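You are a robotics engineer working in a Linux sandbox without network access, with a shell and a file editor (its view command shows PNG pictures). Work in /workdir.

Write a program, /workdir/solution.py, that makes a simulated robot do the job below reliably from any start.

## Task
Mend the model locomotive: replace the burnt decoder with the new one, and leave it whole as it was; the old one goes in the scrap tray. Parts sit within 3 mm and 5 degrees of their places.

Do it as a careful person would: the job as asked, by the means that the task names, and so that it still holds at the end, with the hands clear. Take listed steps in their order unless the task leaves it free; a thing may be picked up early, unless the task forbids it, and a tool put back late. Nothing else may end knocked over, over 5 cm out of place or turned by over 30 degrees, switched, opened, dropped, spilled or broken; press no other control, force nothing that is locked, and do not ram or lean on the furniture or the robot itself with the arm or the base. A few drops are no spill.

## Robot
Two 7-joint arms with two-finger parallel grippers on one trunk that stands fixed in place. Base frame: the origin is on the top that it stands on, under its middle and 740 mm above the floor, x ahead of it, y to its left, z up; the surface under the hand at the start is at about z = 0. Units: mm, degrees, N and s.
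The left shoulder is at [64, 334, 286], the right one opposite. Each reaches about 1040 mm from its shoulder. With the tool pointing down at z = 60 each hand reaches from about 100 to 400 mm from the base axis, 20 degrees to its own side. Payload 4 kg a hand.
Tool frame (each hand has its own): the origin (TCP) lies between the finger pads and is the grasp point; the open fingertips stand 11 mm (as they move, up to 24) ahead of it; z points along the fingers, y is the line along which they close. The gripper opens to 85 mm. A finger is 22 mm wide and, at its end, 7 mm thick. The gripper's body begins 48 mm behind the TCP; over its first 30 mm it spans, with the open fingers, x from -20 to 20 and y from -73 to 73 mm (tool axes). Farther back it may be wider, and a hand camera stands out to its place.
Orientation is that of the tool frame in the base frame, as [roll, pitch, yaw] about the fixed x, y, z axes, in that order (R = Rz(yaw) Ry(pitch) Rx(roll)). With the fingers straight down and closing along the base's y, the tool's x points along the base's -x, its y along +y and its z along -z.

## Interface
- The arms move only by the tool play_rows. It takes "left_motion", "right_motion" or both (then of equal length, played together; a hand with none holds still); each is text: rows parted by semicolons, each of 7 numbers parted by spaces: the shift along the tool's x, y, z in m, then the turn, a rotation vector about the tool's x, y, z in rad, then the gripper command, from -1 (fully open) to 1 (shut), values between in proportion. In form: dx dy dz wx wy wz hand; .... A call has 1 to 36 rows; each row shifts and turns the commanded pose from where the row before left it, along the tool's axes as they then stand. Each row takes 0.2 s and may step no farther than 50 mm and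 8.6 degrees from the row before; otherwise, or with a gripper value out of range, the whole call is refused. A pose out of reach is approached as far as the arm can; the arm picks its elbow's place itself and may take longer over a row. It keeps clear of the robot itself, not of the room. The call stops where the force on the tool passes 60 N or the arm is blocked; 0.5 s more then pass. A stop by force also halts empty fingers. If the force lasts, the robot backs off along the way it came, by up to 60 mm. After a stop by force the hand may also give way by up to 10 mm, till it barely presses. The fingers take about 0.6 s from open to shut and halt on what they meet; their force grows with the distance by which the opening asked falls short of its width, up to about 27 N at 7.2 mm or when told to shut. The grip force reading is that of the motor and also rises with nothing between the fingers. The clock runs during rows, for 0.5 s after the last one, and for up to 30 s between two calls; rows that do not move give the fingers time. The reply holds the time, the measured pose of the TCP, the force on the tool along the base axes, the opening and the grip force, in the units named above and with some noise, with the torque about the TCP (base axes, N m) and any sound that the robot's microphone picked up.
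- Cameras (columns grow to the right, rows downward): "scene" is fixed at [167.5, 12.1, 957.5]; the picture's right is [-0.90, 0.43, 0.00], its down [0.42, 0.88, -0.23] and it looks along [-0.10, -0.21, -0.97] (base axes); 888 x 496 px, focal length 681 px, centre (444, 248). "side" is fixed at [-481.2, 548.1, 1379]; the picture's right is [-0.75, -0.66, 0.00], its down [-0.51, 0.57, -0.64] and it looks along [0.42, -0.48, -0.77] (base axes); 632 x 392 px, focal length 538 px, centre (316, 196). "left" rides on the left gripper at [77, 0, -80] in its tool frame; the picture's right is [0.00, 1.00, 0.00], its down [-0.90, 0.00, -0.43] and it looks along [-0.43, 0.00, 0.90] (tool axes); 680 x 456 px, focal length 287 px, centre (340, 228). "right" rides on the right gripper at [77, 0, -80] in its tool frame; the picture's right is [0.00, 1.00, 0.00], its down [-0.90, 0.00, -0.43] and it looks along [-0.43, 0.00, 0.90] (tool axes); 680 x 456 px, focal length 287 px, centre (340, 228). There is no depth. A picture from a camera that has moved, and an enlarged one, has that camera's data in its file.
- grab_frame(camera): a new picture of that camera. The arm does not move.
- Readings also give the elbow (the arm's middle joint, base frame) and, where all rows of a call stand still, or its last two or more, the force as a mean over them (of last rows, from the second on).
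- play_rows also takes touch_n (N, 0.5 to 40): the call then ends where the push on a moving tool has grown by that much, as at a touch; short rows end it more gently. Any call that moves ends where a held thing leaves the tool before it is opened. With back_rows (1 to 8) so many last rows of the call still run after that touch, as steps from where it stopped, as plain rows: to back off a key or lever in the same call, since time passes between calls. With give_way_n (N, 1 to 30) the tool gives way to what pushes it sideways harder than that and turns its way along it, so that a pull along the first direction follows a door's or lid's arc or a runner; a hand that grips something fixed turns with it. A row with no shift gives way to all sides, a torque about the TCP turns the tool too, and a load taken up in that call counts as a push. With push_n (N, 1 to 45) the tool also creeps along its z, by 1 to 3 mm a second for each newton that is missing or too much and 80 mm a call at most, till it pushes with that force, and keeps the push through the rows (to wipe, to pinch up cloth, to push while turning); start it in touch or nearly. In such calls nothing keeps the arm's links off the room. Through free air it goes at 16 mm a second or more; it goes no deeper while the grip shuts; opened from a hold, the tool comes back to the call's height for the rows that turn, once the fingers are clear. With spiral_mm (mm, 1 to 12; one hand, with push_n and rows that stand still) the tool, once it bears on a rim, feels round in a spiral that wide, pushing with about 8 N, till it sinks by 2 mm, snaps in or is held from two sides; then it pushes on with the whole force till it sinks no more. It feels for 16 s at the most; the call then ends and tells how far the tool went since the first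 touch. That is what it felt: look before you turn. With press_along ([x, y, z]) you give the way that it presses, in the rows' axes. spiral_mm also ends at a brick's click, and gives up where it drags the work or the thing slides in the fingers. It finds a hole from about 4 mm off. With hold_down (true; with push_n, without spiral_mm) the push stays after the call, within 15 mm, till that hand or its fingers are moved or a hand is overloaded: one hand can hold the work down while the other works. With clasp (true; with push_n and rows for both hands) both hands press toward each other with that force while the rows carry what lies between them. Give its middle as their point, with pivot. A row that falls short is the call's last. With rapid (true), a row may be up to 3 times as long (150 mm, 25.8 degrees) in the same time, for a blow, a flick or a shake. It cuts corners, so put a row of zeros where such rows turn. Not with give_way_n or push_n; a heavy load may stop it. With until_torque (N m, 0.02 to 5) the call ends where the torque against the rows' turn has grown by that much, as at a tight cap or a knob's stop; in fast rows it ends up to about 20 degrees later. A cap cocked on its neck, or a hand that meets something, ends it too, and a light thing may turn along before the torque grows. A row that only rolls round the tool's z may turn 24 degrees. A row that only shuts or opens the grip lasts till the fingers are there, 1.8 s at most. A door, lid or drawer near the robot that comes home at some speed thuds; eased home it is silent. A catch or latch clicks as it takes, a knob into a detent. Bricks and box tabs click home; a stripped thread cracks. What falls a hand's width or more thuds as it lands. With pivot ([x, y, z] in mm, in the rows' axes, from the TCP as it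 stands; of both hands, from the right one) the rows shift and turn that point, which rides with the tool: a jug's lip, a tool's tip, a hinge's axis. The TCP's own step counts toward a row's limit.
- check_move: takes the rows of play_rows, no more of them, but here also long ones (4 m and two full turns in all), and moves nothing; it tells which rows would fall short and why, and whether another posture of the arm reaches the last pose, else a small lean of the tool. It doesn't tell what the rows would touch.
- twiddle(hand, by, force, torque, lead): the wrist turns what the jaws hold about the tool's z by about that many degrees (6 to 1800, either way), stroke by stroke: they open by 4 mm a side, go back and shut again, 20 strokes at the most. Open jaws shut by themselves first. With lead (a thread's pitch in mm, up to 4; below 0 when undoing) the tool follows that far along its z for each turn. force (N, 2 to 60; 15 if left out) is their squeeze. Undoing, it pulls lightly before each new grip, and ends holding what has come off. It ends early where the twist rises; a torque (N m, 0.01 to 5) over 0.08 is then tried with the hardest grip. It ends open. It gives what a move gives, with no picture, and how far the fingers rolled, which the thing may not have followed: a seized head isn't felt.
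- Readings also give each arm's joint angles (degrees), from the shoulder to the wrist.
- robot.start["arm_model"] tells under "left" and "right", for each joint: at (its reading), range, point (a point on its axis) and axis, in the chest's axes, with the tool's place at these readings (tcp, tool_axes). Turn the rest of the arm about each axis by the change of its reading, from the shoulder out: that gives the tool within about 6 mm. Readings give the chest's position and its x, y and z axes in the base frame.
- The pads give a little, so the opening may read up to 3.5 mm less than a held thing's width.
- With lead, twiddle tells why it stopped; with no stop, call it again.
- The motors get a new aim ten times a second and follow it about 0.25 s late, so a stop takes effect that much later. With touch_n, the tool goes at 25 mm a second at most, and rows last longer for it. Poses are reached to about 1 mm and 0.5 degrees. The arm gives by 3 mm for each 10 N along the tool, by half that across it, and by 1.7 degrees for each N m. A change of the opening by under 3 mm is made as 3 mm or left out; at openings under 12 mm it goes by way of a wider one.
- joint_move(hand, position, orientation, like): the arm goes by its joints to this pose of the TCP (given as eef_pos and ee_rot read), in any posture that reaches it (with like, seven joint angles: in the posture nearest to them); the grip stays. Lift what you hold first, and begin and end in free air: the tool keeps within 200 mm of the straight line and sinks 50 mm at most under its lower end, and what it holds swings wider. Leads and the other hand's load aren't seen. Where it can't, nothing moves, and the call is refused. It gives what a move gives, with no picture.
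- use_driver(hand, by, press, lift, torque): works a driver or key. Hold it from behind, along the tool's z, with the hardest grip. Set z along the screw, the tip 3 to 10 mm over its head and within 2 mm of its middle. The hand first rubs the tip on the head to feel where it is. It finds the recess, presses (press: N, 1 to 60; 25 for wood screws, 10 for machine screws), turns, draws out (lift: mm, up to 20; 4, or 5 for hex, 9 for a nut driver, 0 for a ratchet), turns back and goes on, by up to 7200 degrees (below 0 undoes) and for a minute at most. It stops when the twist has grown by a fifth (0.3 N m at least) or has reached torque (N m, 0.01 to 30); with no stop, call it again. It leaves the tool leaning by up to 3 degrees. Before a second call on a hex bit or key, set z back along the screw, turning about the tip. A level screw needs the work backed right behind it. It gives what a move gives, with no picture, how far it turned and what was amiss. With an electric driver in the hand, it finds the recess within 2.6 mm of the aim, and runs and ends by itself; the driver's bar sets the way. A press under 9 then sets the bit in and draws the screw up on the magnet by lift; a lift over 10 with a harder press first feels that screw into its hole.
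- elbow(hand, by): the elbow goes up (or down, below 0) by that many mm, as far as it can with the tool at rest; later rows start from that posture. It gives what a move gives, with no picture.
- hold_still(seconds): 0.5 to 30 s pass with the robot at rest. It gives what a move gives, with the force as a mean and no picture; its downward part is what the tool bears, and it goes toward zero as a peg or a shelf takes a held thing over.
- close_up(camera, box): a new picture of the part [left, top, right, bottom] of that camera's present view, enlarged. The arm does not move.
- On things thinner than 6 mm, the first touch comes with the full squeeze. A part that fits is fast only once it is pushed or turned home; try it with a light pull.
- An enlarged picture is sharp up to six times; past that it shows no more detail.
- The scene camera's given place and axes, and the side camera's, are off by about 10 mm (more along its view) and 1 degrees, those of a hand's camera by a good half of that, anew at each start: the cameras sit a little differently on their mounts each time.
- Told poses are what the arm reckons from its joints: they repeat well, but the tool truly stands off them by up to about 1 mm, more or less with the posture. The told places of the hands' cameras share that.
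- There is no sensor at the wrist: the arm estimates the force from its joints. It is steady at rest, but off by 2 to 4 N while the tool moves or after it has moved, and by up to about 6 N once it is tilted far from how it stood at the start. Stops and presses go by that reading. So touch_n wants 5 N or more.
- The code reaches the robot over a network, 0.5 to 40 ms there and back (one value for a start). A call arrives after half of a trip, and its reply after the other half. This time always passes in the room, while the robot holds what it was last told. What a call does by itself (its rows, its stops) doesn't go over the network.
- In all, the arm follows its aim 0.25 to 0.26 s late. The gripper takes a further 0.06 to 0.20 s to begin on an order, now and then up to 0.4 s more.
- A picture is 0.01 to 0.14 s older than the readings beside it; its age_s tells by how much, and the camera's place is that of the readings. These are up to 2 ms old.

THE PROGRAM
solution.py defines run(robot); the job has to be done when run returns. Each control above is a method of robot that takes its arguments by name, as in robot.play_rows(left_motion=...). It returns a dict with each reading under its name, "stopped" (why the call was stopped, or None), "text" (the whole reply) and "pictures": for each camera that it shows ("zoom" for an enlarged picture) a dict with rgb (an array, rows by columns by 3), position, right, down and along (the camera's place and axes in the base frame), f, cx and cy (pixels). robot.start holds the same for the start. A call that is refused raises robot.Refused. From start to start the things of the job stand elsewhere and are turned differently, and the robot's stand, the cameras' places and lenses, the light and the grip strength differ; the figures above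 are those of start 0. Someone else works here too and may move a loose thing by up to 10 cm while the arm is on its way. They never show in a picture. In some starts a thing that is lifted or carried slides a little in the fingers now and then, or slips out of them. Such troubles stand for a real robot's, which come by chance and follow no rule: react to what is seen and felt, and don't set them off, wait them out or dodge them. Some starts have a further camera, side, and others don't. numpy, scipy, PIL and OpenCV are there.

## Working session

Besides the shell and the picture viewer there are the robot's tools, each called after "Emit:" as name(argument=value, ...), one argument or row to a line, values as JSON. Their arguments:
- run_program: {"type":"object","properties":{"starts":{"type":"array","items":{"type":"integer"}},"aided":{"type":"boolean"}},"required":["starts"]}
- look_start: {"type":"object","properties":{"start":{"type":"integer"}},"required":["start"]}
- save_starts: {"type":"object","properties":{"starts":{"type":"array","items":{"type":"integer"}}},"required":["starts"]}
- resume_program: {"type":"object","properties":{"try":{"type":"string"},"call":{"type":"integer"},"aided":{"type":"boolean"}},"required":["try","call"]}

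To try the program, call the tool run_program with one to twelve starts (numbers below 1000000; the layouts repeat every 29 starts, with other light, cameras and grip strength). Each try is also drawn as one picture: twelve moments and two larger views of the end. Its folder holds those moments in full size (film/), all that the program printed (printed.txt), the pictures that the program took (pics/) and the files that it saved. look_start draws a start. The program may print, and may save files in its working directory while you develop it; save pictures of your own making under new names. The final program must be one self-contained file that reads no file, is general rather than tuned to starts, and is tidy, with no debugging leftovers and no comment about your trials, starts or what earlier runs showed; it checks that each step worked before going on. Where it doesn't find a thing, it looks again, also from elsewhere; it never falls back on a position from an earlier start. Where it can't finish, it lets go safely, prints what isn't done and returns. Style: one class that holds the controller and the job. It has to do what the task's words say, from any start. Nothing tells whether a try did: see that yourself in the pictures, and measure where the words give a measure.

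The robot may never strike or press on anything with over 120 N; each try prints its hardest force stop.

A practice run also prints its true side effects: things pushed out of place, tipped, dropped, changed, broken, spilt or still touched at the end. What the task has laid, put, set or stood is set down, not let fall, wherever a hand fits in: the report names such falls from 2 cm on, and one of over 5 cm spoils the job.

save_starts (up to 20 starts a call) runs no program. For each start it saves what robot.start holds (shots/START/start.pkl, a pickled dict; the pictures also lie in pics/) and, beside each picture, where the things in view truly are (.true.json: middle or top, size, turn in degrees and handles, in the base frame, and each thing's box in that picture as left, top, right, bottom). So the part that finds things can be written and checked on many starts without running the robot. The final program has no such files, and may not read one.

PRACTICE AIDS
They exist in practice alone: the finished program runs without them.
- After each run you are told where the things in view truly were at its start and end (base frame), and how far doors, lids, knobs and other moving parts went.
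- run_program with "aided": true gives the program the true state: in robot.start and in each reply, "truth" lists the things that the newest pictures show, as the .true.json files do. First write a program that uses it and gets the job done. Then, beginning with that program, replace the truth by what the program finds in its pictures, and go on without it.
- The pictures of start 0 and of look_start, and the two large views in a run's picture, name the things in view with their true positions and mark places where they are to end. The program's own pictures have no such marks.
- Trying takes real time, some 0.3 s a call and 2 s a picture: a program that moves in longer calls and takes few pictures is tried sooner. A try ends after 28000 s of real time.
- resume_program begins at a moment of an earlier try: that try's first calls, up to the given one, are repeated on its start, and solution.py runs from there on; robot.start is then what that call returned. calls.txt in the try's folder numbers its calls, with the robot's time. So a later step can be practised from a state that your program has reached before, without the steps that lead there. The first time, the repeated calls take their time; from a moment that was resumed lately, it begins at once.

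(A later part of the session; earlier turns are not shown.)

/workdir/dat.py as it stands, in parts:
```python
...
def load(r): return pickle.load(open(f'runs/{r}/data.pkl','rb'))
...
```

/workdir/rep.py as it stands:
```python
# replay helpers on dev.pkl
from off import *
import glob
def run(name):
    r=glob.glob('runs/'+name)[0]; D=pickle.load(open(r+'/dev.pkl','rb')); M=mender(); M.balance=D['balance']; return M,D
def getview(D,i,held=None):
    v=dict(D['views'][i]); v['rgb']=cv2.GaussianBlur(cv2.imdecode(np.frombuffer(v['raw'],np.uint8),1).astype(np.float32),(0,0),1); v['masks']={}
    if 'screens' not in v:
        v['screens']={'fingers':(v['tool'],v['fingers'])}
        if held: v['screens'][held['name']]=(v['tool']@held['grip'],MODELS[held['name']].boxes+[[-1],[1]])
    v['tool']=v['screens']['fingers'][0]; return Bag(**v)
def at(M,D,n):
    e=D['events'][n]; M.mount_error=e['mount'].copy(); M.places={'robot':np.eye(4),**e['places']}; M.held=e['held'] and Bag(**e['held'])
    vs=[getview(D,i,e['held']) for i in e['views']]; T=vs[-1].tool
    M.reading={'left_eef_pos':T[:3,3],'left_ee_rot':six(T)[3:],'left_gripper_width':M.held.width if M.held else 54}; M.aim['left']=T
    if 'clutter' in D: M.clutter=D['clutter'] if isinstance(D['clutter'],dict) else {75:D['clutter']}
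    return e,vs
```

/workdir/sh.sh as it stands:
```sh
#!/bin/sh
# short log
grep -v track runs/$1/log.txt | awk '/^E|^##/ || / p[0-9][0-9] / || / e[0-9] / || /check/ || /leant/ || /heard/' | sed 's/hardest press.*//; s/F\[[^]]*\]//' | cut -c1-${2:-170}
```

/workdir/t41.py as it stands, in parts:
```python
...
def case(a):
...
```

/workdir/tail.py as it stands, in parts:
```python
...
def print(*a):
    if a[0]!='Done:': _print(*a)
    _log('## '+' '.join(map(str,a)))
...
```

Emit:
run_program(
  starts=[263,264,265,266,267,269,270,271],
  aided=true,
)

```text
start 263: the program ran to its end; ended at 487 s after 335 calls; force stops 0; side effects: none; picture: runs/069_start263/film.png
truly, at the start (base frame, mm): new decoder middle [249.0, -224.0, 10.0], turned 11.0 degrees; locomotive shell middle [180.0, -219.0, 79.0], turned -90.0 degrees; scrap top [68.0, -166.0, 4.0], turned -37.0 degrees; locomotive leaflet middle [397.0, -226.0, 133.0], turned -90.0 degrees; locomotive chassis middle [180.0, -220.0, 46.0], turned -90.0 degrees; wiring chart middle [469.0, 295.0, 145.0], turned -90.0 degrees
truly, at the end (base frame, mm): new decoder middle [180.0, -240.0, 64.0], turned -91.0 degrees; locomotive shell middle [180.0, -220.0, 79.0], turned -91.0 degrees; burnt decoder middle [68.0, -166.0, 14.0], turned -37.0 degrees; scrap top [68.0, -166.0, 4.0], turned -37.0 degrees; locomotive chassis middle [180.0, -221.0, 46.0], turned -91.0 degrees; locomotive leaflet middle [397.0, -226.0, 133.0], turned -90.0 degrees; antistatic pad middle [160.0, -55.0, 6.0], turned -90.0 degrees; scrap tray middle [68.0, -166.0, 11.0], turned -37.0 degrees; blue plug middle [178.0, 80.0, 7.0], turned -90.0 degrees
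Setback: the new decoder is not where it was
calls 335 checks 103 pics 64 sim 487 real 944 cpu 142 elbow [-144.  405.] [232. 688.]

start 264: the program ran to its end; ended at 279 s after 193 calls; force stops 0; side effects: none; picture: runs/069_start264/film.png
truly, at the start (base frame, mm): new decoder middle [257.0, -24.0, 10.0], turned 34.0 degrees; locomotive shell middle [180.0, -220.0, 79.0], turned -90.0 degrees; scrap top [81.0, -152.0, 4.0], turned -1.0 degrees; locomotive leaflet middle [406.0, -279.0, 133.0], turned -83.0 degrees; locomotive chassis middle [180.0, -220.0, 46.0], turned -90.0 degrees; scrap tray middle [81.0, -152.0, 11.0], turned -1.0 degrees; wiring chart middle [469.0, 295.0, 145.0], turned -90.0 degrees; antistatic pad middle [160.0, -55.0, 6.0], turned -90.0 degrees
truly, at the end (base frame, mm): new decoder middle [180.0, -241.0, 64.0], turned -90.0 degrees; locomotive shell middle [180.0, -221.0, 79.0], turned -90.0 degrees; burnt decoder middle [82.0, -154.0, 14.0], turned -61.0 degrees; scrap top [81.0, -152.0, 4.0], turned -1.0 degrees; locomotive chassis middle [180.0, -221.0, 46.0], turned -90.0 degrees; scrap tray middle [81.0, -152.0, 11.0], turned -1.0 degrees; antistatic pad middle [160.0, -55.0, 6.0], turned -90.0 degrees; locomotive leaflet middle [406.0, -279.0, 133.0], turned -83.0 degrees; blue plug middle [179.0, 80.0, 7.0], turned -90.0 degrees
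calls 193 checks 58 pics 42 sim 279 real 577 cpu 69 elbow [-92. 559.] [ 71. 693.]

start 265: the program ran to its end; ended at 272 s after 201 calls; force stops 0; side effects: none; picture: runs/069_start265/film.png
truly, at the start (base frame, mm): new decoder middle [280.0, -278.0, 10.0], turned 179.0 degrees; locomotive shell middle [180.0, -220.0, 79.0], turned -90.0 degrees; scrap top [68.0, -123.0, 4.0], turned 95.0 degrees; locomotive chassis middle [180.0, -220.0, 46.0], turned -90.0 degrees; locomotive leaflet middle [429.0, -170.0, 133.0], turned -90.0 degrees; scrap tray middle [68.0, -123.0, 11.0], turned 95.0 degrees; wiring chart middle [469.0, 295.0, 145.0], turned -90.0 degrees; antistatic pad middle [160.0, -55.0, 6.0], turned -90.0 degrees
truly, at the end (base frame, mm): new decoder middle [180.0, -239.0, 64.0], turned -89.0 degrees; locomotive shell middle [180.0, -219.0, 79.0], turned -89.0 degrees; burnt decoder middle [70.0, -123.0, 14.0], turned -85.0 degrees; scrap top [68.0, -123.0, 4.0], turned 95.0 degrees; locomotive chassis middle [180.0, -219.0, 46.0], turned -89.0 degrees; antistatic pad middle [160.0, -55.0, 6.0], turned -90.0 degrees; scrap tray middle [68.0, -123.0, 11.0], turned 95.0 degrees; locomotive leaflet middle [429.0, -170.0, 133.0], turned -90.0 degrees; blue plug middle [179.0, 80.0, 7.0], turned -90.0 degrees
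calls 201 checks 58 pics 42 sim 272 real 558 cpu 64 elbow [-52. 475.] [ 70. 693.]

start 266: the program ran to its end; ended at 284 s after 201 calls; force stops 0; side effects: none; picture: runs/069_start266/film.png
truly, at the start (base frame, mm): new decoder middle [228.0, -9.0, 10.0], turned 64.0 degrees; locomotive shell middle [180.0, -220.0, 79.0], turned -90.0 degrees; scrap top [63.0, -155.0, 4.0], turned -120.0 degrees; locomotive leaflet middle [387.0, -288.0, 133.0], turned -95.0 degrees; wiring chart middle [469.0, 295.0, 145.0], turned -90.0 degrees; locomotive chassis middle [180.0, -220.0, 46.0], turned -90.0 degrees
truly, at the end (base frame, mm): new decoder middle [179.0, -239.0, 64.0], turned -90.0 degrees; locomotive shell middle [179.0, -219.0, 79.0], turned -90.0 degrees; burnt decoder middle [65.0, -156.0, 14.0], turned -60.0 degrees; scrap top [63.0, -155.0, 4.0], turned -120.0 degrees; locomotive chassis middle [179.0, -219.0, 46.0], turned -90.0 degrees; antistatic pad middle [160.0, -55.0, 6.0], turned -90.0 degrees; scrap tray middle [63.0, -155.0, 11.0], turned -120.0 degrees; locomotive leaflet middle [387.0, -288.0, 133.0], turned -95.0 degrees; blue plug middle [179.0, 80.0, 7.0], turned -90.0 degrees
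calls 201 checks 58 pics 41 sim 284 real 572 cpu 70 elbow [-119.  563.] [ 90. 686.]

start 267: the program ran to its end; ended at 314 s after 215 calls; force stops 0; side effects: none; picture: runs/069_start267/film.png
truly, at the start (base frame, mm): new decoder middle [41.0, -241.0, 10.0], turned 47.0 degrees; locomotive shell middle [180.0, -220.0, 79.0], turned -90.0 degrees; scrap top [68.0, -113.0, 4.0], turned 84.0 degrees; locomotive leaflet middle [411.0, -259.0, 133.0], turned -86.0 degrees; locomotive chassis middle [180.0, -220.0, 46.0], turned -90.0 degrees
truly, at the end (base frame, mm): new decoder middle [180.0, -240.0, 64.0], turned -91.0 degrees; locomotive shell middle [180.0, -219.0, 79.0], turned -91.0 degrees; burnt decoder middle [70.0, -114.0, 14.0], turned -96.0 degrees; scrap top [68.0, -113.0, 4.0], turned 84.0 degrees; locomotive chassis middle [180.0, -220.0, 46.0], turned -91.0 degrees; antistatic pad middle [160.0, -55.0, 6.0], turned -90.0 degrees; scrap tray middle [68.0, -113.0, 11.0], turned 84.0 degrees; locomotive leaflet middle [411.0, -259.0, 133.0], turned -86.0 degrees; blue plug middle [179.0, 80.0, 7.0], turned -90.0 degrees
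calls 215 checks 60 pics 43 sim 314 real 642 cpu 72 elbow [-87. 523.] [ 41. 692.]

start 269: the program ran to its end; ended at 260 s after 193 calls; force stops 0; side effects: none; picture: runs/069_start269/film.png
truly, at the start (base frame, mm): new decoder middle [245.0, -342.0, 10.0], turned -95.0 degrees; locomotive shell middle [180.0, -220.0, 79.0], turned -90.0 degrees; scrap top [72.0, -115.0, 4.0], turned 13.0 degrees; locomotive leaflet middle [418.0, -267.0, 133.0], turned -86.0 degrees; wiring chart middle [469.0, 295.0, 145.0], turned -90.0 degrees
truly, at the end (base frame, mm): new decoder middle [179.0, -241.0, 64.0], turned -90.0 degrees; locomotive shell middle [180.0, -220.0, 79.0], turned -91.0 degrees; burnt decoder middle [74.0, -117.0, 14.0], turned -77.0 degrees; scrap top [72.0, -115.0, 4.0], turned 13.0 degrees; locomotive chassis middle [180.0, -221.0, 46.0], turned -90.0 degrees; antistatic pad middle [160.0, -55.0, 6.0], turned -90.0 degrees; scrap tray middle [72.0, -115.0, 11.0], turned 13.0 degrees; locomotive leaflet middle [418.0, -267.0, 133.0], turned -86.0 degrees; blue plug middle [179.0, 80.0, 7.0], turned -90.0 degrees
calls 193 checks 58 pics 41 sim 260 real 554 cpu 71 elbow [-68. 433.] [ 67. 693.]

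start 270: the program ran to its end; ended at 260 s after 194 calls; force stops 0; side effects: none; picture: runs/069_start270/film.png
truly, at the start (base frame, mm): new decoder middle [255.0, -52.0, 10.0], turned -145.0 degrees; locomotive shell middle [180.0, -220.0, 79.0], turned -90.0 degrees; scrap top [64.0, -124.0, 4.0], turned 175.0 degrees; locomotive leaflet middle [405.0, -237.0, 133.0], turned -94.0 degrees; wiring chart middle [469.0, 295.0, 145.0], turned -90.0 degrees; locomotive chassis middle [180.0, -220.0, 46.0], turned -90.0 degrees
truly, at the end (base frame, mm): new decoder middle [179.0, -241.0, 64.0], turned -90.0 degrees; locomotive shell middle [180.0, -221.0, 79.0], turned -91.0 degrees; burnt decoder middle [64.0, -126.0, 14.0], turned -94.0 degrees; scrap top [64.0, -124.0, 4.0], turned 175.0 degrees; locomotive chassis middle [180.0, -221.0, 46.0], turned -90.0 degrees; locomotive leaflet middle [405.0, -237.0, 133.0], turned -94.0 degrees; antistatic pad middle [160.0, -55.0, 6.0], turned -90.0 degrees; scrap tray middle [64.0, -124.0, 11.0], turned 175.0 degrees; blue plug middle [179.0, 80.0, 7.0], turned -90.0 degrees
calls 194 checks 58 pics 42 sim 260 real 526 cpu 70 elbow [-64. 562.] [ 73. 691.]

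start 271: the program ran to its end; ended at 461 s after 310 calls; force stops 0; side effects: none; picture: runs/069_start271/film.png
truly, at the start (base frame, mm): new decoder middle [47.0, -76.0, 10.0], turned -96.0 degrees; locomotive shell middle [180.0, -219.0, 79.0], turned -90.0 degrees; scrap top [90.0, -154.0, 4.0], turned -171.0 degrees; locomotive leaflet middle [373.0, -280.0, 133.0], turned -88.0 degrees; locomotive chassis middle [180.0, -220.0, 46.0], turned -90.0 degrees; wiring chart middle [469.0, 295.0, 145.0], turned -90.0 degrees
truly, at the end (base frame, mm): new decoder middle [180.0, -240.0, 64.0], turned -90.0 degrees; locomotive shell middle [180.0, -219.0, 79.0], turned -90.0 degrees; burnt decoder middle [90.0, -153.0, 14.0], turned -52.0 degrees; scrap top [90.0, -154.0, 4.0], turned -171.0 degrees; locomotive chassis middle [180.0, -219.0, 46.0], turned -90.0 degrees; locomotive leaflet middle [373.0, -280.0, 133.0], turned -88.0 degrees; scrap tray middle [90.0, -154.0, 11.0], turned -171.0 degrees; antistatic pad middle [160.0, -55.0, 6.0], turned -90.0 degrees; blue plug middle [178.0, 80.0, 7.0], turned -90.0 degrees
Setback: the new decoder is not where it was
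calls 310 checks 94 pics 62 sim 461 real 878 cpu 138 elbow [-131.  452.] [182. 689.]
```

```bash
cd /workdir; for r in 069_start263 069_start271; do echo == $r; ./sh.sh $r 150 | sed -n '/in the scrap tray/,/Done: plugging/p' | grep -E '^E.*(search|grip)|^##| e[0-9] |leant|check' ; done; grep -l leant runs/06[89]*/log.txt
```

```text
== 069_start263
## Done: putting the burnt decoder in the scrap tray
E22 search new decoder [249.1 -223.6 10.2 -0.9 -0.5 11.0] v[22, 23] like 0.87 cpu 4 truth [249.0, -224.0, 10.0] y11.0 t0
## pick new decoder w18 tool [249 -223 33 179 -1 11]
## Setback: the new decoder is not where it was
E24 search new decoder [249.1 -223.6 10.2 -0.9 -0.5 11.0] v[25, 26] like 0.00 cpu 0 truth [272.0, -295.0, 10.0] y-4.0 t180
E25 search new decoder [271.7 -296.7 3.7 -41.9 -2.4 -5.3] v[27, 28, 29] like 0.66 cpu 14 truth [272.0, -295.0, 10.0] y-4.0 t180
E26 search new decoder [271.7 -294.2 10.9 -179.7 -0.0 -4.5] v[30, 31] like 0.80 cpu 9 truth [272.0, -295.0, 10.0] y-4.0 t180
## pick new decoder w18 tool [272 -294 26 180 0 175]
E29 grip new decoder [272.7 -293.5 39.2 179.6 1.6 -3.4] v[34] in hand [-1.2 0.8 15.8 180.0 -0.4 179.6] truth [272.0, -294.0, 40.0] y-3.0 t180
E30 grip new decoder [231.3 -35.5 43.7 179.9 0.1 14.9] v[35] in hand [-1.3 0.8 15.7 180.0 -0.4 179.6] truth [230.0, -37.0, 44.0] y15.0 t178
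E31 search new decoder [231.0 -36.7 11.4 -178.3 0.9 14.9] v[36, 37] like 0.82 cpu 4 truth [231.0, -37.0, 10.0] y15.0 t180
## pick new decoder w18 tool [217 -41 26 -177 -49 13]
E34 grip new decoder [230.1 -36.4 39.7 -179.2 0.3 14.7] v[39] in hand [-2.8 0.4 20.4 -179.7 -49.9 -0.1] truth [231.0, -36.0, 39.0] y14.0 t180
198   t300 e1 [245.4 -27.7 63.0] [179.9 40.3 30.3]  w17.8 e60/575  left hand out of reach, approached as far as the arm can: row 1
E35 grip new decoder [232.4 -35.8 49.2 5.0 89.8 -144.8] v[39] in hand [-2.8 0.4 20.4 -179.7 -49.9 -0.1] truth [232.0, -36.0, 49.0] y-91.0 t90
E36 grip new decoder [232.4 -36.0 15.7 5.0 89.8 -144.7] v[39] in hand [-2.8 0.4 20.4 -179.7 -49.9 -0.1] truth [232.0, -36.0, 15.0] y-94.0 t90
E37 search new decoder [232.4 -35.0 16.0 21.4 89.4 -126.7] v[40, 41] like 0.80 cpu 1 truth [232.0, -36.0, 15.0] y-149.0 t90
## pick new decoder w18 tool [219 -43 31 -180 39 -148]
E40 grip new decoder [233.0 -34.8 45.8 0.0 89.4 -148.3] v[43] in hand [-2.9 0.2 21.6 -0.3 -50.1 0.4] truth [232.0, -36.0, 45.0] y-101.0 t90
233   t347 e1 [102.6 -68.1 61.6] [-179.8 -50.1 179.9]  w17.8 e55/532  left hand out of reach, approached as far as the arm can: row 1
E41 grip new decoder [87.9 -67.9 45.5 0.1 0.0 179.8] v[43] in hand [-2.9 0.2 21.6 -0.3 -50.1 0.4] truth [88.0, -68.0, 47.0] y180.0 t1
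247   t366 e1 [84.3 -69.1 111.1] [179.9 0.2 0.0]  w53.5 e-37/657  left hand out of reach, approached as far as the arm can: row 1
E42 search new decoder [88.1 -67.2 10.5 -0.3 -0.0 -179.9] v[44, 45] like 0.90 cpu 4 truth [88.0, -68.0, 10.0] y-180.0 t0
## pick new decoder w18 tool [95 -67 32 180 -20 -180]
253   t380 e1 [94.0 -67.9 56.2] [179.6 -20.3 -179.6]  w29.7 e69/607  left hand out of reach, approached as far as the arm can: row 1
E45 grip new decoder [88.2 -66.7 39.8 -0.3 -0.4 179.9] v[48] in hand [-1.2 0.3 21.6 0.2 -20.3 -0.3] truth [88.0, -67.0, 40.0] y180.0 t0
E47 grip new decoder [181.3 -223.1 123.9 -0.4 0.1 -90.7] v[50] in hand [-1.1 -0.5 21.1 0.0 -20.4 -0.1] truth [181.0, -224.0, 124.0] y-91.0 t0
E48 grip new decoder [180.3 -239.8 90.3 -0.1 0.5 -90.0] v[51] in hand [-0.8 -1.0 20.8 0.1 -20.4 -0.3] truth [180.0, -240.0, 90.0] y-90.0 t1
E49 search new decoder [179.6 -239.3 63.8 1.7 -0.7 -90.6] v[52, 53] like 0.79 cpu 4 truth [180.0, -240.0, 64.0] y-91.0 t0
## Done: plugging the new decoder in
== 069_start271
## Done: putting the burnt decoder in the scrap tray
E22 search new decoder [45.8 -77.3 10.4 0.1 0.0 -95.4] v[22, 23] like 0.86 cpu 3 truth [47.0, -76.0, 10.0] y-96.0 t0
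## pick new decoder w18 tool [45 -81 32 -180 10 -95]
## Setback: the new decoder is not where it was
E24 search new decoder [106.4 -49.2 6.9 90.7 -0.0 -101.0] v[25, 26] like 0.44 cpu 7 truth [107.0, -49.0, 9.0] y-101.0 t90
E25 search new decoder [106.3 -47.3 10.4 -10.4 83.5 157.2] v[27, 28, 29] like 0.47 cpu 14 truth [107.0, -49.0, 9.0] y-101.0 t90
E26 search new decoder [106.0 -50.3 9.4 88.7 -1.0 -100.5] v[30, 31] like 0.80 cpu 10 truth [107.0, -49.0, 9.0] y-101.0 t90
## pick new decoder w30 tool [111 -51 37 179 21 -11]
E29 grip new decoder [105.1 -51.5 39.8 90.7 0.3 -99.7] v[34] in hand [5.0 0.7 27.1 110.2 -0.5 89.1] truth [106.0, -51.0, 40.0] y-100.0 t90
E30 grip new decoder [-0.7 -164.0 43.8 90.0 -0.3 -104.9] v[35] in hand [5.0 0.6 27.1 110.2 -0.5 89.1] truth [1.0, -163.0, 44.0] y-105.0 t89
E31 search new decoder [-0.4 -164.9 9.8 91.7 -0.7 -105.1] v[36, 37] like 0.83 cpu 3 truth [0.0, -164.0, 9.0] y-105.0 t90
## pick new decoder w30 tool [-4 -164 33 -179 2 165]
E34 grip new decoder [-0.4 -166.2 37.2 88.3 -0.6 -105.7] v[40] in hand [-4.2 -0.7 26.1 87.4 0.3 -90.5] truth [-1.0, -165.0, 39.0] y-106.0 t90
E35 grip new decoder [232.0 -37.0 44.4 42.2 -0.2 119.6] v[41] in hand [-5.1 -0.2 26.2 88.0 0.1 -90.3] truth [233.0, -37.0, 47.0] y119.0 t43
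E36 search new decoder [229.1 -37.7 8.4 42.7 -0.3 119.4] v[42, 43] like 0.89 cpu 3 truth [230.0, -37.0, 8.0] y119.0 t41
## pick new decoder w30 tool [237 -33 30 -180 23 29]
E39 grip new decoder [228.5 -38.4 37.8 41.6 -0.7 117.6] v[46] in hand [0.1 0.2 23.5 20.2 -0.2 -89.8] truth [230.0, -37.0, 38.0] y119.0 t41
236   t355 e1 [204.7 -241.2 147.5] [-179.9 -20.5 -179.9]  w30.0 e15/547  left hand out of reach, approached as far as the arm can: row 1
E41 grip new decoder [194.8 -242.0 125.0 -5.5 1.0 -90.1] v[48] in hand [1.4 -0.8 24.6 15.0 -1.1 -90.2] truth [195.0, -241.0, 127.0] y-90.0 t2
E42 grip new decoder [179.6 -241.6 92.1 -0.3 0.5 -90.1] v[49] in hand [1.4 -0.6 24.6 15.0 -1.0 -90.2] truth [180.0, -241.0, 94.0] y-90.0 t4
254   t389 e1 [179.1 -243.2 162.2] [179.7 -0.2 45.0]  w54.0 e-26/586  left hand out of reach, approached as far as the arm can: row 1
E43 search new decoder [178.6 -240.2 64.3 2.8 0.0 -90.0] v[50, 51] like 0.83 cpu 4 truth [179.0, -239.0, 64.0] y-90.0 t2
## Done: plugging the new decoder in
```

```bash
cd /workdir; cat > t65.py <<'E'
from rep import *
import warnings,sys; warnings.simplefilter('ignore')
from t41 import case
rng=np.random.default_rng(5); runs=sorted(glob.glob('runs/06[89]_*'))+sorted(glob.glob('runs/061_*'))
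for k in range(12):
  for r in runs:
    r=r[5:]; D=pickle.load(open('runs/'+r+'/dev.pkl','rb')); n=[i for i,e in enumerate(D['events']) if e['name']=='new decoder' and e['what']=='search' and 'shell' in e['places'] and e['places']['shell'][2,3]<20][0]
    p=D['events'][n]['T'][:2,3]; a=rng.uniform(0,7); x,y=p+rng.uniform(40,100)*np.array([np.cos(a),np.sin(a)])
    if x<0: continue
    o=case((r,n,'new decoder',x,y,rng.choice([0,1,2,3,4,5,5]),rng.uniform(0,360)))
    if o: print(r[:4]+o,flush=True)
E
nohup nice python t65.py > t65.txt 2>&1 &
```

```text
(no output)
```

Emit:
run_program(
  starts=[272,273,274,275,276,277,278,279],
  aided=true,
)

```text
start 272: the program ran to its end; ended at 296 s after 207 calls; force stops 0; side effects: none; picture: runs/070_start272/film.png
truly, at the start (base frame, mm): new decoder middle [229.0, -81.0, 10.0], turned -14.0 degrees; locomotive shell middle [180.0, -220.0, 79.0], turned -90.0 degrees; scrap top [87.0, -166.0, 4.0], turned -66.0 degrees; locomotive leaflet middle [408.0, -266.0, 133.0], turned -83.0 degrees; wiring chart middle [469.0, 295.0, 145.0], turned -90.0 degrees; locomotive chassis middle [180.0, -220.0, 46.0], turned -90.0 degrees
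truly, at the end (base frame, mm): new decoder middle [180.0, -241.0, 64.0], turned -89.0 degrees; locomotive shell middle [180.0, -221.0, 79.0], turned -89.0 degrees; burnt decoder middle [87.0, -168.0, 14.0], turned -35.0 degrees; scrap top [87.0, -166.0, 4.0], turned -66.0 degrees; locomotive chassis middle [180.0, -221.0, 46.0], turned -89.0 degrees; scrap tray middle [87.0, -166.0, 11.0], turned -66.0 degrees; antistatic pad middle [160.0, -55.0, 6.0], turned -90.0 degrees; locomotive leaflet middle [408.0, -266.0, 133.0], turned -83.0 degrees; blue plug middle [179.0, 80.0, 7.0], turned -90.0 degrees
calls 207 checks 60 pics 44 sim 296 real 768 cpu 75 elbow [-55. 526.] [ 99. 691.]

start 273: the program ran to its end; ended at 287 s after 193 calls; force stops 0; side effects: none; picture: runs/070_start273/film.png
truly, at the start (base frame, mm): new decoder middle [202.0, -92.0, 10.0], turned -51.0 degrees; locomotive shell middle [180.0, -220.0, 79.0], turned -90.0 degrees; scrap top [70.0, -130.0, 4.0], turned -120.0 degrees; locomotive leaflet middle [359.0, -312.0, 133.0], turned -89.0 degrees; locomotive chassis middle [180.0, -220.0, 46.0], turned -90.0 degrees; wiring chart middle [469.0, 295.0, 145.0], turned -90.0 degrees
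truly, at the end (base frame, mm): new decoder middle [181.0, -240.0, 64.0], turned -90.0 degrees; locomotive shell middle [181.0, -220.0, 79.0], turned -90.0 degrees; burnt decoder middle [72.0, -131.0, 14.0], turned -89.0 degrees; scrap top [70.0, -130.0, 4.0], turned -120.0 degrees; locomotive chassis middle [181.0, -220.0, 46.0], turned -90.0 degrees; locomotive leaflet middle [359.0, -312.0, 133.0], turned -89.0 degrees; antistatic pad middle [160.0, -55.0, 6.0], turned -90.0 degrees; scrap tray middle [70.0, -130.0, 11.0], turned -120.0 degrees; blue plug middle [179.0, 80.0, 7.0], turned -90.0 degrees
calls 193 checks 58 pics 41 sim 287 real 744 cpu 89 elbow [-26. 523.] [ 94. 692.]

start 274: the program ran to its end; ended at 436 s after 212 calls; force stops 0; side effects: none; picture: runs/070_start274/film.png
truly, at the start (base frame, mm): new decoder middle [254.0, -288.0, 10.0], turned 112.0 degrees; locomotive shell middle [180.0, -219.0, 79.0], turned -90.0 degrees; scrap top [75.0, -128.0, 4.0], turned -82.0 degrees; locomotive leaflet middle [415.0, -275.0, 133.0], turned -93.0 degrees; wiring chart middle [469.0, 295.0, 145.0], turned -90.0 degrees; locomotive chassis middle [180.0, -220.0, 46.0], turned -90.0 degrees
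truly, at the end (base frame, mm): new decoder middle [223.0, -47.0, 9.0], turned 102.0 degrees; locomotive shell middle [145.0, 28.0, 29.0], turned 0.0 degrees; burnt decoder middle [76.0, -128.0, 14.0], turned -81.0 degrees; scrap top [75.0, -128.0, 4.0], turned -82.0 degrees; locomotive chassis middle [180.0, -220.0, 46.0], turned -90.0 degrees; antistatic pad middle [160.0, -55.0, 6.0], turned -90.0 degrees; scrap tray middle [75.0, -128.0, 11.0], turned -82.0 degrees; locomotive leaflet middle [415.0, -275.0, 133.0], turned -93.0 degrees; blue plug middle [178.0, 80.0, 7.0], turned -90.0 degrees
Setback: the new decoder is not where it was
Setback: there is no room for the new decoder
Setback: there is no room for the new decoder
Setback: there is no room for the new decoder
Setback: there is no room for the new decoder
Setback: there is no room for the new decoder
Setback: there is no room for the new decoder
Setback: there is no room for the new decoder
Setback: there is no room for the new decoder
Setback: there is no room for the new decoder
Setback: there is no room for the new decoder
Setback: there is no room for the new decoder
Setback: there is no room for the new decoder
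Setback: there is no room for the new decoder
Setback: there is no room for the new decoder
Setback: there is no room for the new decoder
Not done: plugging the new decoder in; putting the shell back on
calls 212 checks 69 pics 40 sim 436 real 1069 cpu 238 elbow [-64. 490.] [ 69. 686.]

start 275: the program ran to its end; ended at 394 s after 274 calls; force stops 0; side effects: none; picture: runs/070_start275/film.png
truly, at the start (base frame, mm): new decoder middle [42.0, -239.0, 10.0], turned 141.0 degrees; locomotive shell middle [180.0, -220.0, 79.0], turned -90.0 degrees; scrap top [81.0, -107.0, 4.0], turned -1.0 degrees; locomotive leaflet middle [381.0, -215.0, 133.0], turned -87.0 degrees; locomotive chassis middle [180.0, -220.0, 46.0], turned -90.0 degrees; wiring chart middle [469.0, 295.0, 145.0], turned -90.0 degrees
truly, at the end (base frame, mm): new decoder middle [181.0, -240.0, 64.0], turned -90.0 degrees; locomotive shell middle [181.0, -219.0, 79.0], turned -90.0 degrees; burnt decoder middle [84.0, -108.0, 14.0], turned -91.0 degrees; scrap top [81.0, -107.0, 4.0], turned -1.0 degrees; locomotive chassis middle [181.0, -220.0, 46.0], turned -90.0 degrees; locomotive leaflet middle [381.0, -215.0, 133.0], turned -87.0 degrees; antistatic pad middle [160.0, -55.0, 6.0], turned -90.0 degrees; scrap tray middle [81.0, -107.0, 11.0], turned -1.0 degrees; blue plug middle [179.0, 80.0, 7.0], turned -90.0 degrees
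Setback: the new decoder is not where it was
calls 274 checks 86 pics 56 sim 394 real 974 cpu 107 elbow [-116.  510.] [202. 692.]

start 276: the program ran to its end; ended at 341 s after 236 calls; force stops 0; side effects: none; picture: runs/070_start276/film.png
truly, at the start (base frame, mm): new decoder middle [98.0, -66.0, 10.0], turned 88.0 degrees; locomotive shell middle [180.0, -220.0, 79.0], turned -90.0 degrees; scrap top [70.0, -163.0, 4.0], turned -99.0 degrees; locomotive leaflet middle [406.0, -173.0, 133.0], turned -89.0 degrees; locomotive chassis middle [180.0, -220.0, 46.0], turned -90.0 degrees; wiring chart middle [469.0, 295.0, 145.0], turned -90.0 degrees
truly, at the end (base frame, mm): locomotive shell middle [179.0, -219.0, 79.0], turned -90.0 degrees; burnt decoder middle [71.0, -164.0, 14.0], turned -129.0 degrees; scrap top [70.0, -163.0, 4.0], turned -99.0 degrees; locomotive chassis middle [179.0, -219.0, 46.0], turned -90.0 degrees; locomotive leaflet middle [406.0, -173.0, 133.0], turned -89.0 degrees; antistatic pad middle [160.0, -55.0, 6.0], turned -90.0 degrees; scrap tray middle [70.0, -163.0, 11.0], turned -99.0 degrees; blue plug middle [179.0, 80.0, 7.0], turned -90.0 degrees
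Setback: the arm fell short of its aim
calls 236 checks 71 pics 48 sim 341 real 870 cpu 86 elbow [-94. 462.] [ 49. 692.]

start 277: the program ran to its end; ended at 334 s after 229 calls; force stops 0; side effects: none; picture: runs/070_start277/film.png
truly, at the start (base frame, mm): new decoder middle [134.0, -8.0, 8.0], turned -116.0 degrees; locomotive shell middle [180.0, -219.0, 79.0], turned -90.0 degrees; scrap top [66.0, -175.0, 4.0], turned -88.0 degrees; locomotive leaflet middle [355.0, -241.0, 133.0], turned -98.0 degrees; locomotive chassis middle [180.0, -220.0, 46.0], turned -90.0 degrees; scrap tray middle [66.0, -175.0, 11.0], turned -88.0 degrees; wiring chart middle [469.0, 295.0, 145.0], turned -90.0 degrees; antistatic pad middle [176.0, -34.0, 6.0], turned -76.0 degrees
truly, at the end (base frame, mm): new decoder middle [180.0, -242.0, 64.0], turned -90.0 degrees; locomotive shell middle [180.0, -221.0, 79.0], turned -90.0 degrees; burnt decoder middle [68.0, -175.0, 14.0], turned -146.0 degrees; scrap top [66.0, -175.0, 4.0], turned -88.0 degrees; locomotive chassis middle [180.0, -221.0, 46.0], turned -90.0 degrees; locomotive leaflet middle [355.0, -241.0, 133.0], turned -98.0 degrees; scrap tray middle [66.0, -175.0, 11.0], turned -88.0 degrees; antistatic pad middle [176.0, -34.0, 6.0], turned -76.0 degrees; blue plug middle [178.0, 80.0, 7.0], turned -90.0 degrees
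calls 229 checks 71 pics 45 sim 334 real 869 cpu 93 elbow [-99. 520.] [ 57. 685.]

start 278: the program ran to its end; ended at 331 s after 232 calls; force stops 0; side effects: none; picture: runs/070_start278/film.png
truly, at the start (base frame, mm): new decoder middle [257.0, -197.0, 10.0], turned -23.0 degrees; locomotive shell middle [180.0, -219.0, 79.0], turned -90.0 degrees; scrap top [68.0, -171.0, 4.0], turned -131.0 degrees; locomotive leaflet middle [400.0, -289.0, 133.0], turned -88.0 degrees; locomotive chassis middle [180.0, -220.0, 46.0], turned -90.0 degrees
truly, at the end (base frame, mm): new decoder middle [181.0, -240.0, 64.0], turned -90.0 degrees; locomotive shell middle [181.0, -219.0, 79.0], turned -90.0 degrees; burnt decoder middle [68.0, -172.0, 14.0], turned -131.0 degrees; scrap top [68.0, -171.0, 4.0], turned -131.0 degrees; locomotive chassis middle [181.0, -220.0, 46.0], turned -90.0 degrees; antistatic pad middle [160.0, -55.0, 6.0], turned -90.0 degrees; scrap tray middle [68.0, -171.0, 11.0], turned -131.0 degrees; locomotive leaflet middle [400.0, -289.0, 133.0], turned -88.0 degrees; blue plug middle [178.0, 80.0, 7.0], turned -90.0 degrees
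Setback: the shell is not where it was
calls 232 checks 72 pics 48 sim 331 real 792 cpu 98 elbow [-132.  543.] [ 55. 691.]

start 279: the program ran to its end; ended at 347 s after 248 calls; force stops 0; side effects: none; picture: runs/070_start279/film.png
truly, at the start (base frame, mm): new decoder middle [244.0, -43.0, 10.0], turned -99.0 degrees; locomotive shell middle [180.0, -220.0, 79.0], turned -90.0 degrees; scrap top [75.0, -176.0, 4.0], turned 55.0 degrees; locomotive leaflet middle [412.0, -281.0, 133.0], turned -86.0 degrees; locomotive chassis middle [180.0, -220.0, 46.0], turned -90.0 degrees; antistatic pad middle [160.0, -55.0, 6.0], turned -90.0 degrees; blue plug middle [179.0, 80.0, 7.0], turned -90.0 degrees
truly, at the end (base frame, mm): new decoder middle [180.0, -241.0, 64.0], turned -90.0 degrees; locomotive shell middle [180.0, -220.0, 79.0], turned -89.0 degrees; burnt decoder middle [74.0, -177.0, 14.0], turned -36.0 degrees; scrap top [75.0, -176.0, 4.0], turned 55.0 degrees; locomotive chassis middle [180.0, -221.0, 46.0], turned -90.0 degrees; scrap tray middle [75.0, -176.0, 11.0], turned 55.0 degrees; antistatic pad middle [160.0, -55.0, 6.0], turned -90.0 degrees; locomotive leaflet middle [412.0, -281.0, 133.0], turned -86.0 degrees; blue plug middle [179.0, 80.0, 7.0], turned -90.0 degrees
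Setback: stopped in row 21 (left hand): the held thing left the tool; the commanded pose is now the measured one
Setback: stopped in row 4 (left hand): the held thing left the tool; the commanded pose is now the measured one
calls 248 checks 78 pics 53 sim 347 real 846 cpu 103 elbow [-83. 561.] [ 28. 691.]
```

```bash
cd /workdir; pgrep -fa t65; tail -20 t65.txt; ./sh.sh 070_start274 | head -150
```

```text
061_start268 (244,-26) rest4 yaw176: g30/90>42@-16,156 g30/0 OK cpu9
068_start258 (276,-130) rest4 yaw323: g30/90>42@320,-4 g30/0 OK cpu11
068_start259 (259,-108) rest4 yaw210: g30/120>90@96,-132 g30/80>42@-16,156 g30/0 OK cpu19
068_start260 (229,74) rest4 yaw187: drag g30/70>42@-15,156 g30/0 OK cpu14
069_start264 (231,25) rest3 yaw55: g30/60>42@320,-4 g30/20 OK cpu9
069_start266 (281,18) rest5 yaw188: g18/140>90@-16,156 g18/50>0@136,36 g18/0 OK cpu22
069_start269 (290,-425) rest5 yaw85: g18/140>90@232,-36 g18/40>0@256,20 g18/0 OK cpu17
061_start237 (278,-2) rest5 yaw152: g30/130>90@136,28 g30/80>42@-15,156 g30/0 OK cpu28
061_start240 (178,-398) rest4 yaw186: g30/100>90@232,-35 g30/70>42@232,-36 g30/0 OK cpu16
061_start241 (246,25) rest3 yaw209: g30/100>90@264,20 g30/80>42@272,-108 g30/20 OK cpu15
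061_start242 (94,-60) rest3 yaw127: g30/80>42@232,-36 g30/20 OK cpu9
061_start245 (299,-254) rest0 yaw175: g18/10 OK cpu0
068_start255 (223,-25) rest5 yaw186: g18/170>180@248,-20 g18/140>90@-15,156 g18/40>0@80,-68 g18/10 OK cpu38
068_start258 (212,-35) rest4 yaw241: g30/80>42@312,-4 g30/0 OK cpu14
068_start260 (104,-46) rest2 yaw3: drag g30/50>42@224,-68 g30/10 OK cpu16
068_start261 (274,-180) rest2 yaw54: g30/30>0@96,-68 g30/0 OK cpu8
068_start262 (95,115) rest3 yaw122: g30/40>0@96,-12 g30/10 OK cpu7
069_start263 (244,-151) rest2 yaw358: drag g30/10 OK cpu4
069_start269 (298,-340) rest5 yaw344: g18/180>180@256,12 g18/140>90@232,-36 g18/40>0@256,20 g18/10 OK cpu27
069_start270 (242,-140) rest2 yaw14: drag g30/0 OK cpu3
## Done: parking the right arm
  5   t8 p10 [200.3 -149.8 399.9] [179.9 -0.1 179.9]  w54.4 e37/658  
  8   t12 p14 [170.4 -149.6 380.0] [-179.8 0.2 -90.1]  w54.4 e6/666  
 11   t15 p14 [169.8 -99.7 379.7] [179.9 -0.2 -0.3]  w54.4 e-19/686  
E0 flat leaflet [318.0 -268.0 0.0 0.0 26.8 -3.0] v[0, 1, 2] True truth [415.0, -275.0, 133.0] y-93.0 t0
E1 search shell [182.0 -217.5 42.1 -1.1 0.1 -89.6] v[0, 1, 2] like 0.83 cpu 5 truth [180.0, -219.0, 79.0] y-90.0 t0
 19   t31 p23 [181.8 -176.1 185.8] [-179.8 -0.1 -169.5]  w54.4 e69/624  
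 23   t34 p13 [181.7 -221.3 150.8] [179.9 0.1 -89.7]  w54.4 e19/597  
E2 cal shell [178.9 -220.7 51.0 0.0 0.1 -90.2] v[0, 1, 2, 3, 4, 5] share 0.82 mount [4.06 -0.27 -9.56 -0.18 -0.24 0.45] truth [180.0, -219.0, 79.0] y-90.0 t0
E3 cal shell [178.9 -220.7 51.0 0.0 0.1 -90.2] v[0, 1, 2, 3, 4, 5] share 0.83 mount [4.02 -0.19 -9.63 -0.16 -0.22 0.43] truth [180.0, -219.0, 79.0] y-90.0 t0
E4 flat leaflet [318.0 -274.0 0.0 0.0 26.8 -3.0] v[0, 1, 2] True truth [415.0, -275.0, 133.0] y-93.0 t0
E5 flat pad [160.0 -56.0 0.0 0.0 0.0 88.0] v[0, 1, 2] True truth [160.0, -55.0, 6.0] y-90.0 t0
E6 flat tray [75.5 -128.9 0.0 0.0 0.0 98.6] v[0, 1, 2] True truth [75.0, -128.0, 11.0] y-82.0 t0
E7 search new decoder [251.1 -291.1 9.0 40.4 7.6 111.3] v[0, 1, 2] like 0.71 cpu 14 truth [254.0, -288.0, 10.0] y112.0 t0
## Done: finding the things
 31   t60 p14 [178.9 -229.2 198.0] [179.8 0.0 0.5]  w54.4 e-35/604  
E8 search shell [179.2 -220.9 51.8 0.3 0.3 -90.2] v[6, 7] like 0.93 cpu 2 truth [180.0, -219.0, 79.0] y-90.0 t0
## pick shell w38 tool [179 -224 78 -180 0 -90]
 36   t67 p14 [178.9 -224.5 139.0] [-179.6 0.3 -90.3]  w50.4 e20/591  
 39   t72 p17 [178.8 -224.4 77.6] [-179.6 -0.1 -90.3]  w50.4 e21/569 T9 
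 45   t77 p6 [179.1 -223.6 91.9] [179.9 -0.1 -90.3]  w38.2 e22/575  heard: pop
E11 grip shell [178.4 -220.5 120.8 0.2 0.7 -90.3] v[10] in hand [-2.9 0.5 26.7 0.3 -0.5 -0.0] truth [179.0, -219.0, 149.0] y-90.0 t0
 51   t88 p21 [147.3 28.5 62.0] [-180.0 -0.8 -0.3]  w38.2 e-26/660  
E12 grip shell [144.2 27.9 35.4 0.1 -0.6 -0.5] v[11] in hand [-3.5 0.6 26.5 0.1 -0.2 0.2] truth [144.0, 29.0, 64.0] y0.0 t1
## Done: taking the shell off
 61   t100 p11 [178.3 -242.1 164.6] [179.9 -0.1 0.2]  w54.0 e-35/587  
 65   t103 p14 [183.7 -220.1 164.6] [-179.9 -0.2 -89.8]  w54.0 e21/602  
E13 search burnt decoder [178.7 -241.1 65.2 0.1 -1.2 -90.2] v[12, 13] like 0.87 cpu 4 truth [180.0, -240.0, 64.0] y-90.0 t0
E14 board chassis [179.0 -220.6 51.0 -0.4 0.1 -90.4] v[12, 13] share 0.77 truth [180.0, -220.0, 46.0] y-90.0 t0
## pick burnt decoder w18 tool [179 -241 87 180 0 -90]
 80   t122 p13 [179.2 -235.7 95.1] [179.9 -9.1 -90.2]  w18.0 e27/594  heard: pop
E17 grip burnt decoder [178.7 -239.2 103.4 -0.3 -9.0 -90.2] v[16] in hand [0.2 0.3 22.2 -0.2 -0.1 -0.0] truth [180.0, -238.0, 103.0] y-90.0 t9
 85   t128 p10 [75.3 -128.0 71.2] [-179.8 -0.2 -81.5]  w18.0 e15/621  
E18 grip burnt decoder [75.1 -128.4 48.9 0.0 -0.1 -81.5] v[17] in hand [0.2 0.3 22.3 -0.2 -0.1 -0.0] truth [76.0, -127.0, 48.0] y-81.0 t0
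E19 traycheck tray [75.2 -128.6 0.0 0.0 0.0 98.2] v[18] share 0.88 truth [75.0, -128.0, 11.0] y-82.0 t0
101   t145 p14 [75.1 -130.2 114.9] [-179.9 0.0 8.4]  w54.0 e-51/633  
E20 search burnt decoder [74.7 -128.3 14.5 0.2 0.1 -81.3] v[19, 20] like 0.84 cpu 4 truth [76.0, -128.0, 14.0] y-81.0 t0
## Done: putting the burnt decoder in the scrap tray
109   t155 p14 [249.5 -288.8 113.9] [-179.9 0.0 -81.3]  w54.0 e4/522  
E21 search new decoder [252.3 -288.5 10.5 0.1 -0.7 111.7] v[21, 22] like 0.87 cpu 4 truth [254.0, -288.0, 10.0] y112.0 t0
## pick new decoder w30 tool [252 -289 32 179 -0 -158]
114   t163 p13 [252.5 -288.6 56.5] [179.3 -0.1 -158.3]  w42.1 e42/490  
## Setback: the new decoder is not where it was
125   t171 p14 [251.9 -285.3 111.0] [179.8 -0.1 -68.3]  w54.0 e-2/524  
E23 search new decoder [252.3 -288.5 10.5 0.1 -0.7 111.7] v[24, 25] like 0.00 cpu 0 truth [265.0, -203.0, 8.0] y104.0 t41
128   t176 p16 [200.4 -149.8 399.5] [179.9 0.0 -179.9]  w54.0 e45/657  
131   t179 p14 [169.6 -149.6 379.3] [179.8 0.2 -90.2]  w54.0 e13/666  
134   t182 p14 [169.7 -99.7 379.2] [179.8 0.1 -0.1]  w54.0 e-10/686  
E24 search new decoder [264.0 -204.8 8.4 -43.2 2.4 103.3] v[26, 27, 28] like 0.71 cpu 14 truth [265.0, -203.0, 8.0] y104.0 t41
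138   t199 p10 [264.8 -201.8 111.1] [179.8 0.2 -0.1]  w54.0 e-25/580  
142   t202 p14 [264.8 -201.6 111.0] [-179.8 0.1 -89.9]  w54.0 e40/578  
E25 search new decoder [264.0 -204.2 8.5 -40.6 -0.1 103.9] v[29, 30] like 0.87 cpu 3 truth [265.0, -203.0, 8.0] y104.0 t41
## pick new decoder w30 tool [259 -206 29 -180 -11 14]
149   t215 p18 [258.7 -205.2 52.0] [-179.8 -10.8 13.8]  w42.1 e-58/547  
E28 grip new decoder [263.4 -204.1 38.0 -41.1 -0.6 103.7] v[33] in hand [2.3 0.3 20.6 -30.2 -0.2 -89.9] truth [265.0, -203.0, 39.0] y104.0 t42
164   t233 p13 [226.2 -44.9 62.6] [-179.8 -11.7 15.2]  w29.9 e-64/625  
E29 grip new decoder [231.9 -43.2 38.2 -54.1 -0.3 104.5] v[34] in hand [0.9 -0.1 25.2 -42.4 -0.0 -89.3] truth [234.0, -42.0, 44.0] y105.0 t43
E30 grip new decoder [232.2 -43.3 43.2 -42.0 -0.3 105.2] v[34] in hand [0.9 -0.1 25.2 -42.4 -0.0 -89.3] truth [235.0, -42.0, 48.0] y106.0 t31
183   t253 p14 [233.1 -39.8 111.7] [-179.9 -0.3 -74.3]  w54.0 e28/656  
E31 search new decoder [221.5 -47.6 10.0 -89.8 0.1 101.5] v[35, 36] like 0.77 cpu 11 truth [222.0, -47.0, 9.0] y102.0 t90
## pick new decoder w30 tool [212 -49 27 -180 20 -168]
192   t275 p18 [211.8 -49.5 51.5] [-179.7 19.9 -168.2]  w42.1 e55/615  
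E34 grip new decoder [222.4 -47.4 39.8 -89.7 -0.4 102.2] v[39] in hand [-3.3 0.1 19.1 -70.2 0.0 90.3] truth [222.0, -47.0, 40.0] y102.0 t90
## Setback: there is no room for the new decoder
## Setback: there is no room for the new decoder
## Setback: there is no room for the new decoder
## Setback: there is no room for the new decoder
## Setback: there is no room for the new decoder
## Setback: there is no room for the new decoder
## Setback: there is no room for the new decoder
## Setback: there is no room for the new decoder
## Setback: there is no room for the new decoder
## Setback: there is no room for the new decoder
## Setback: there is no room for the new decoder
## Setback: there is no room for the new decoder
## Setback: there is no room for the new decoder
## Setback: there is no room for the new decoder
## Setback: there is no room for the new decoder
208   t428 p11 [213.4 -49.6 26.0] [179.8 19.5 -167.6]  w29.9 e54/599 T6 stopped in row 10 (left hand): the force on the tool changed by as much as was asked; the commande
212   t436 p16 [170.2 -150.0 379.5] [-180.0 0.0 -89.9]  w36.7 e33/664  
## Not done: plugging the new decoder in; putting the shell back on
```

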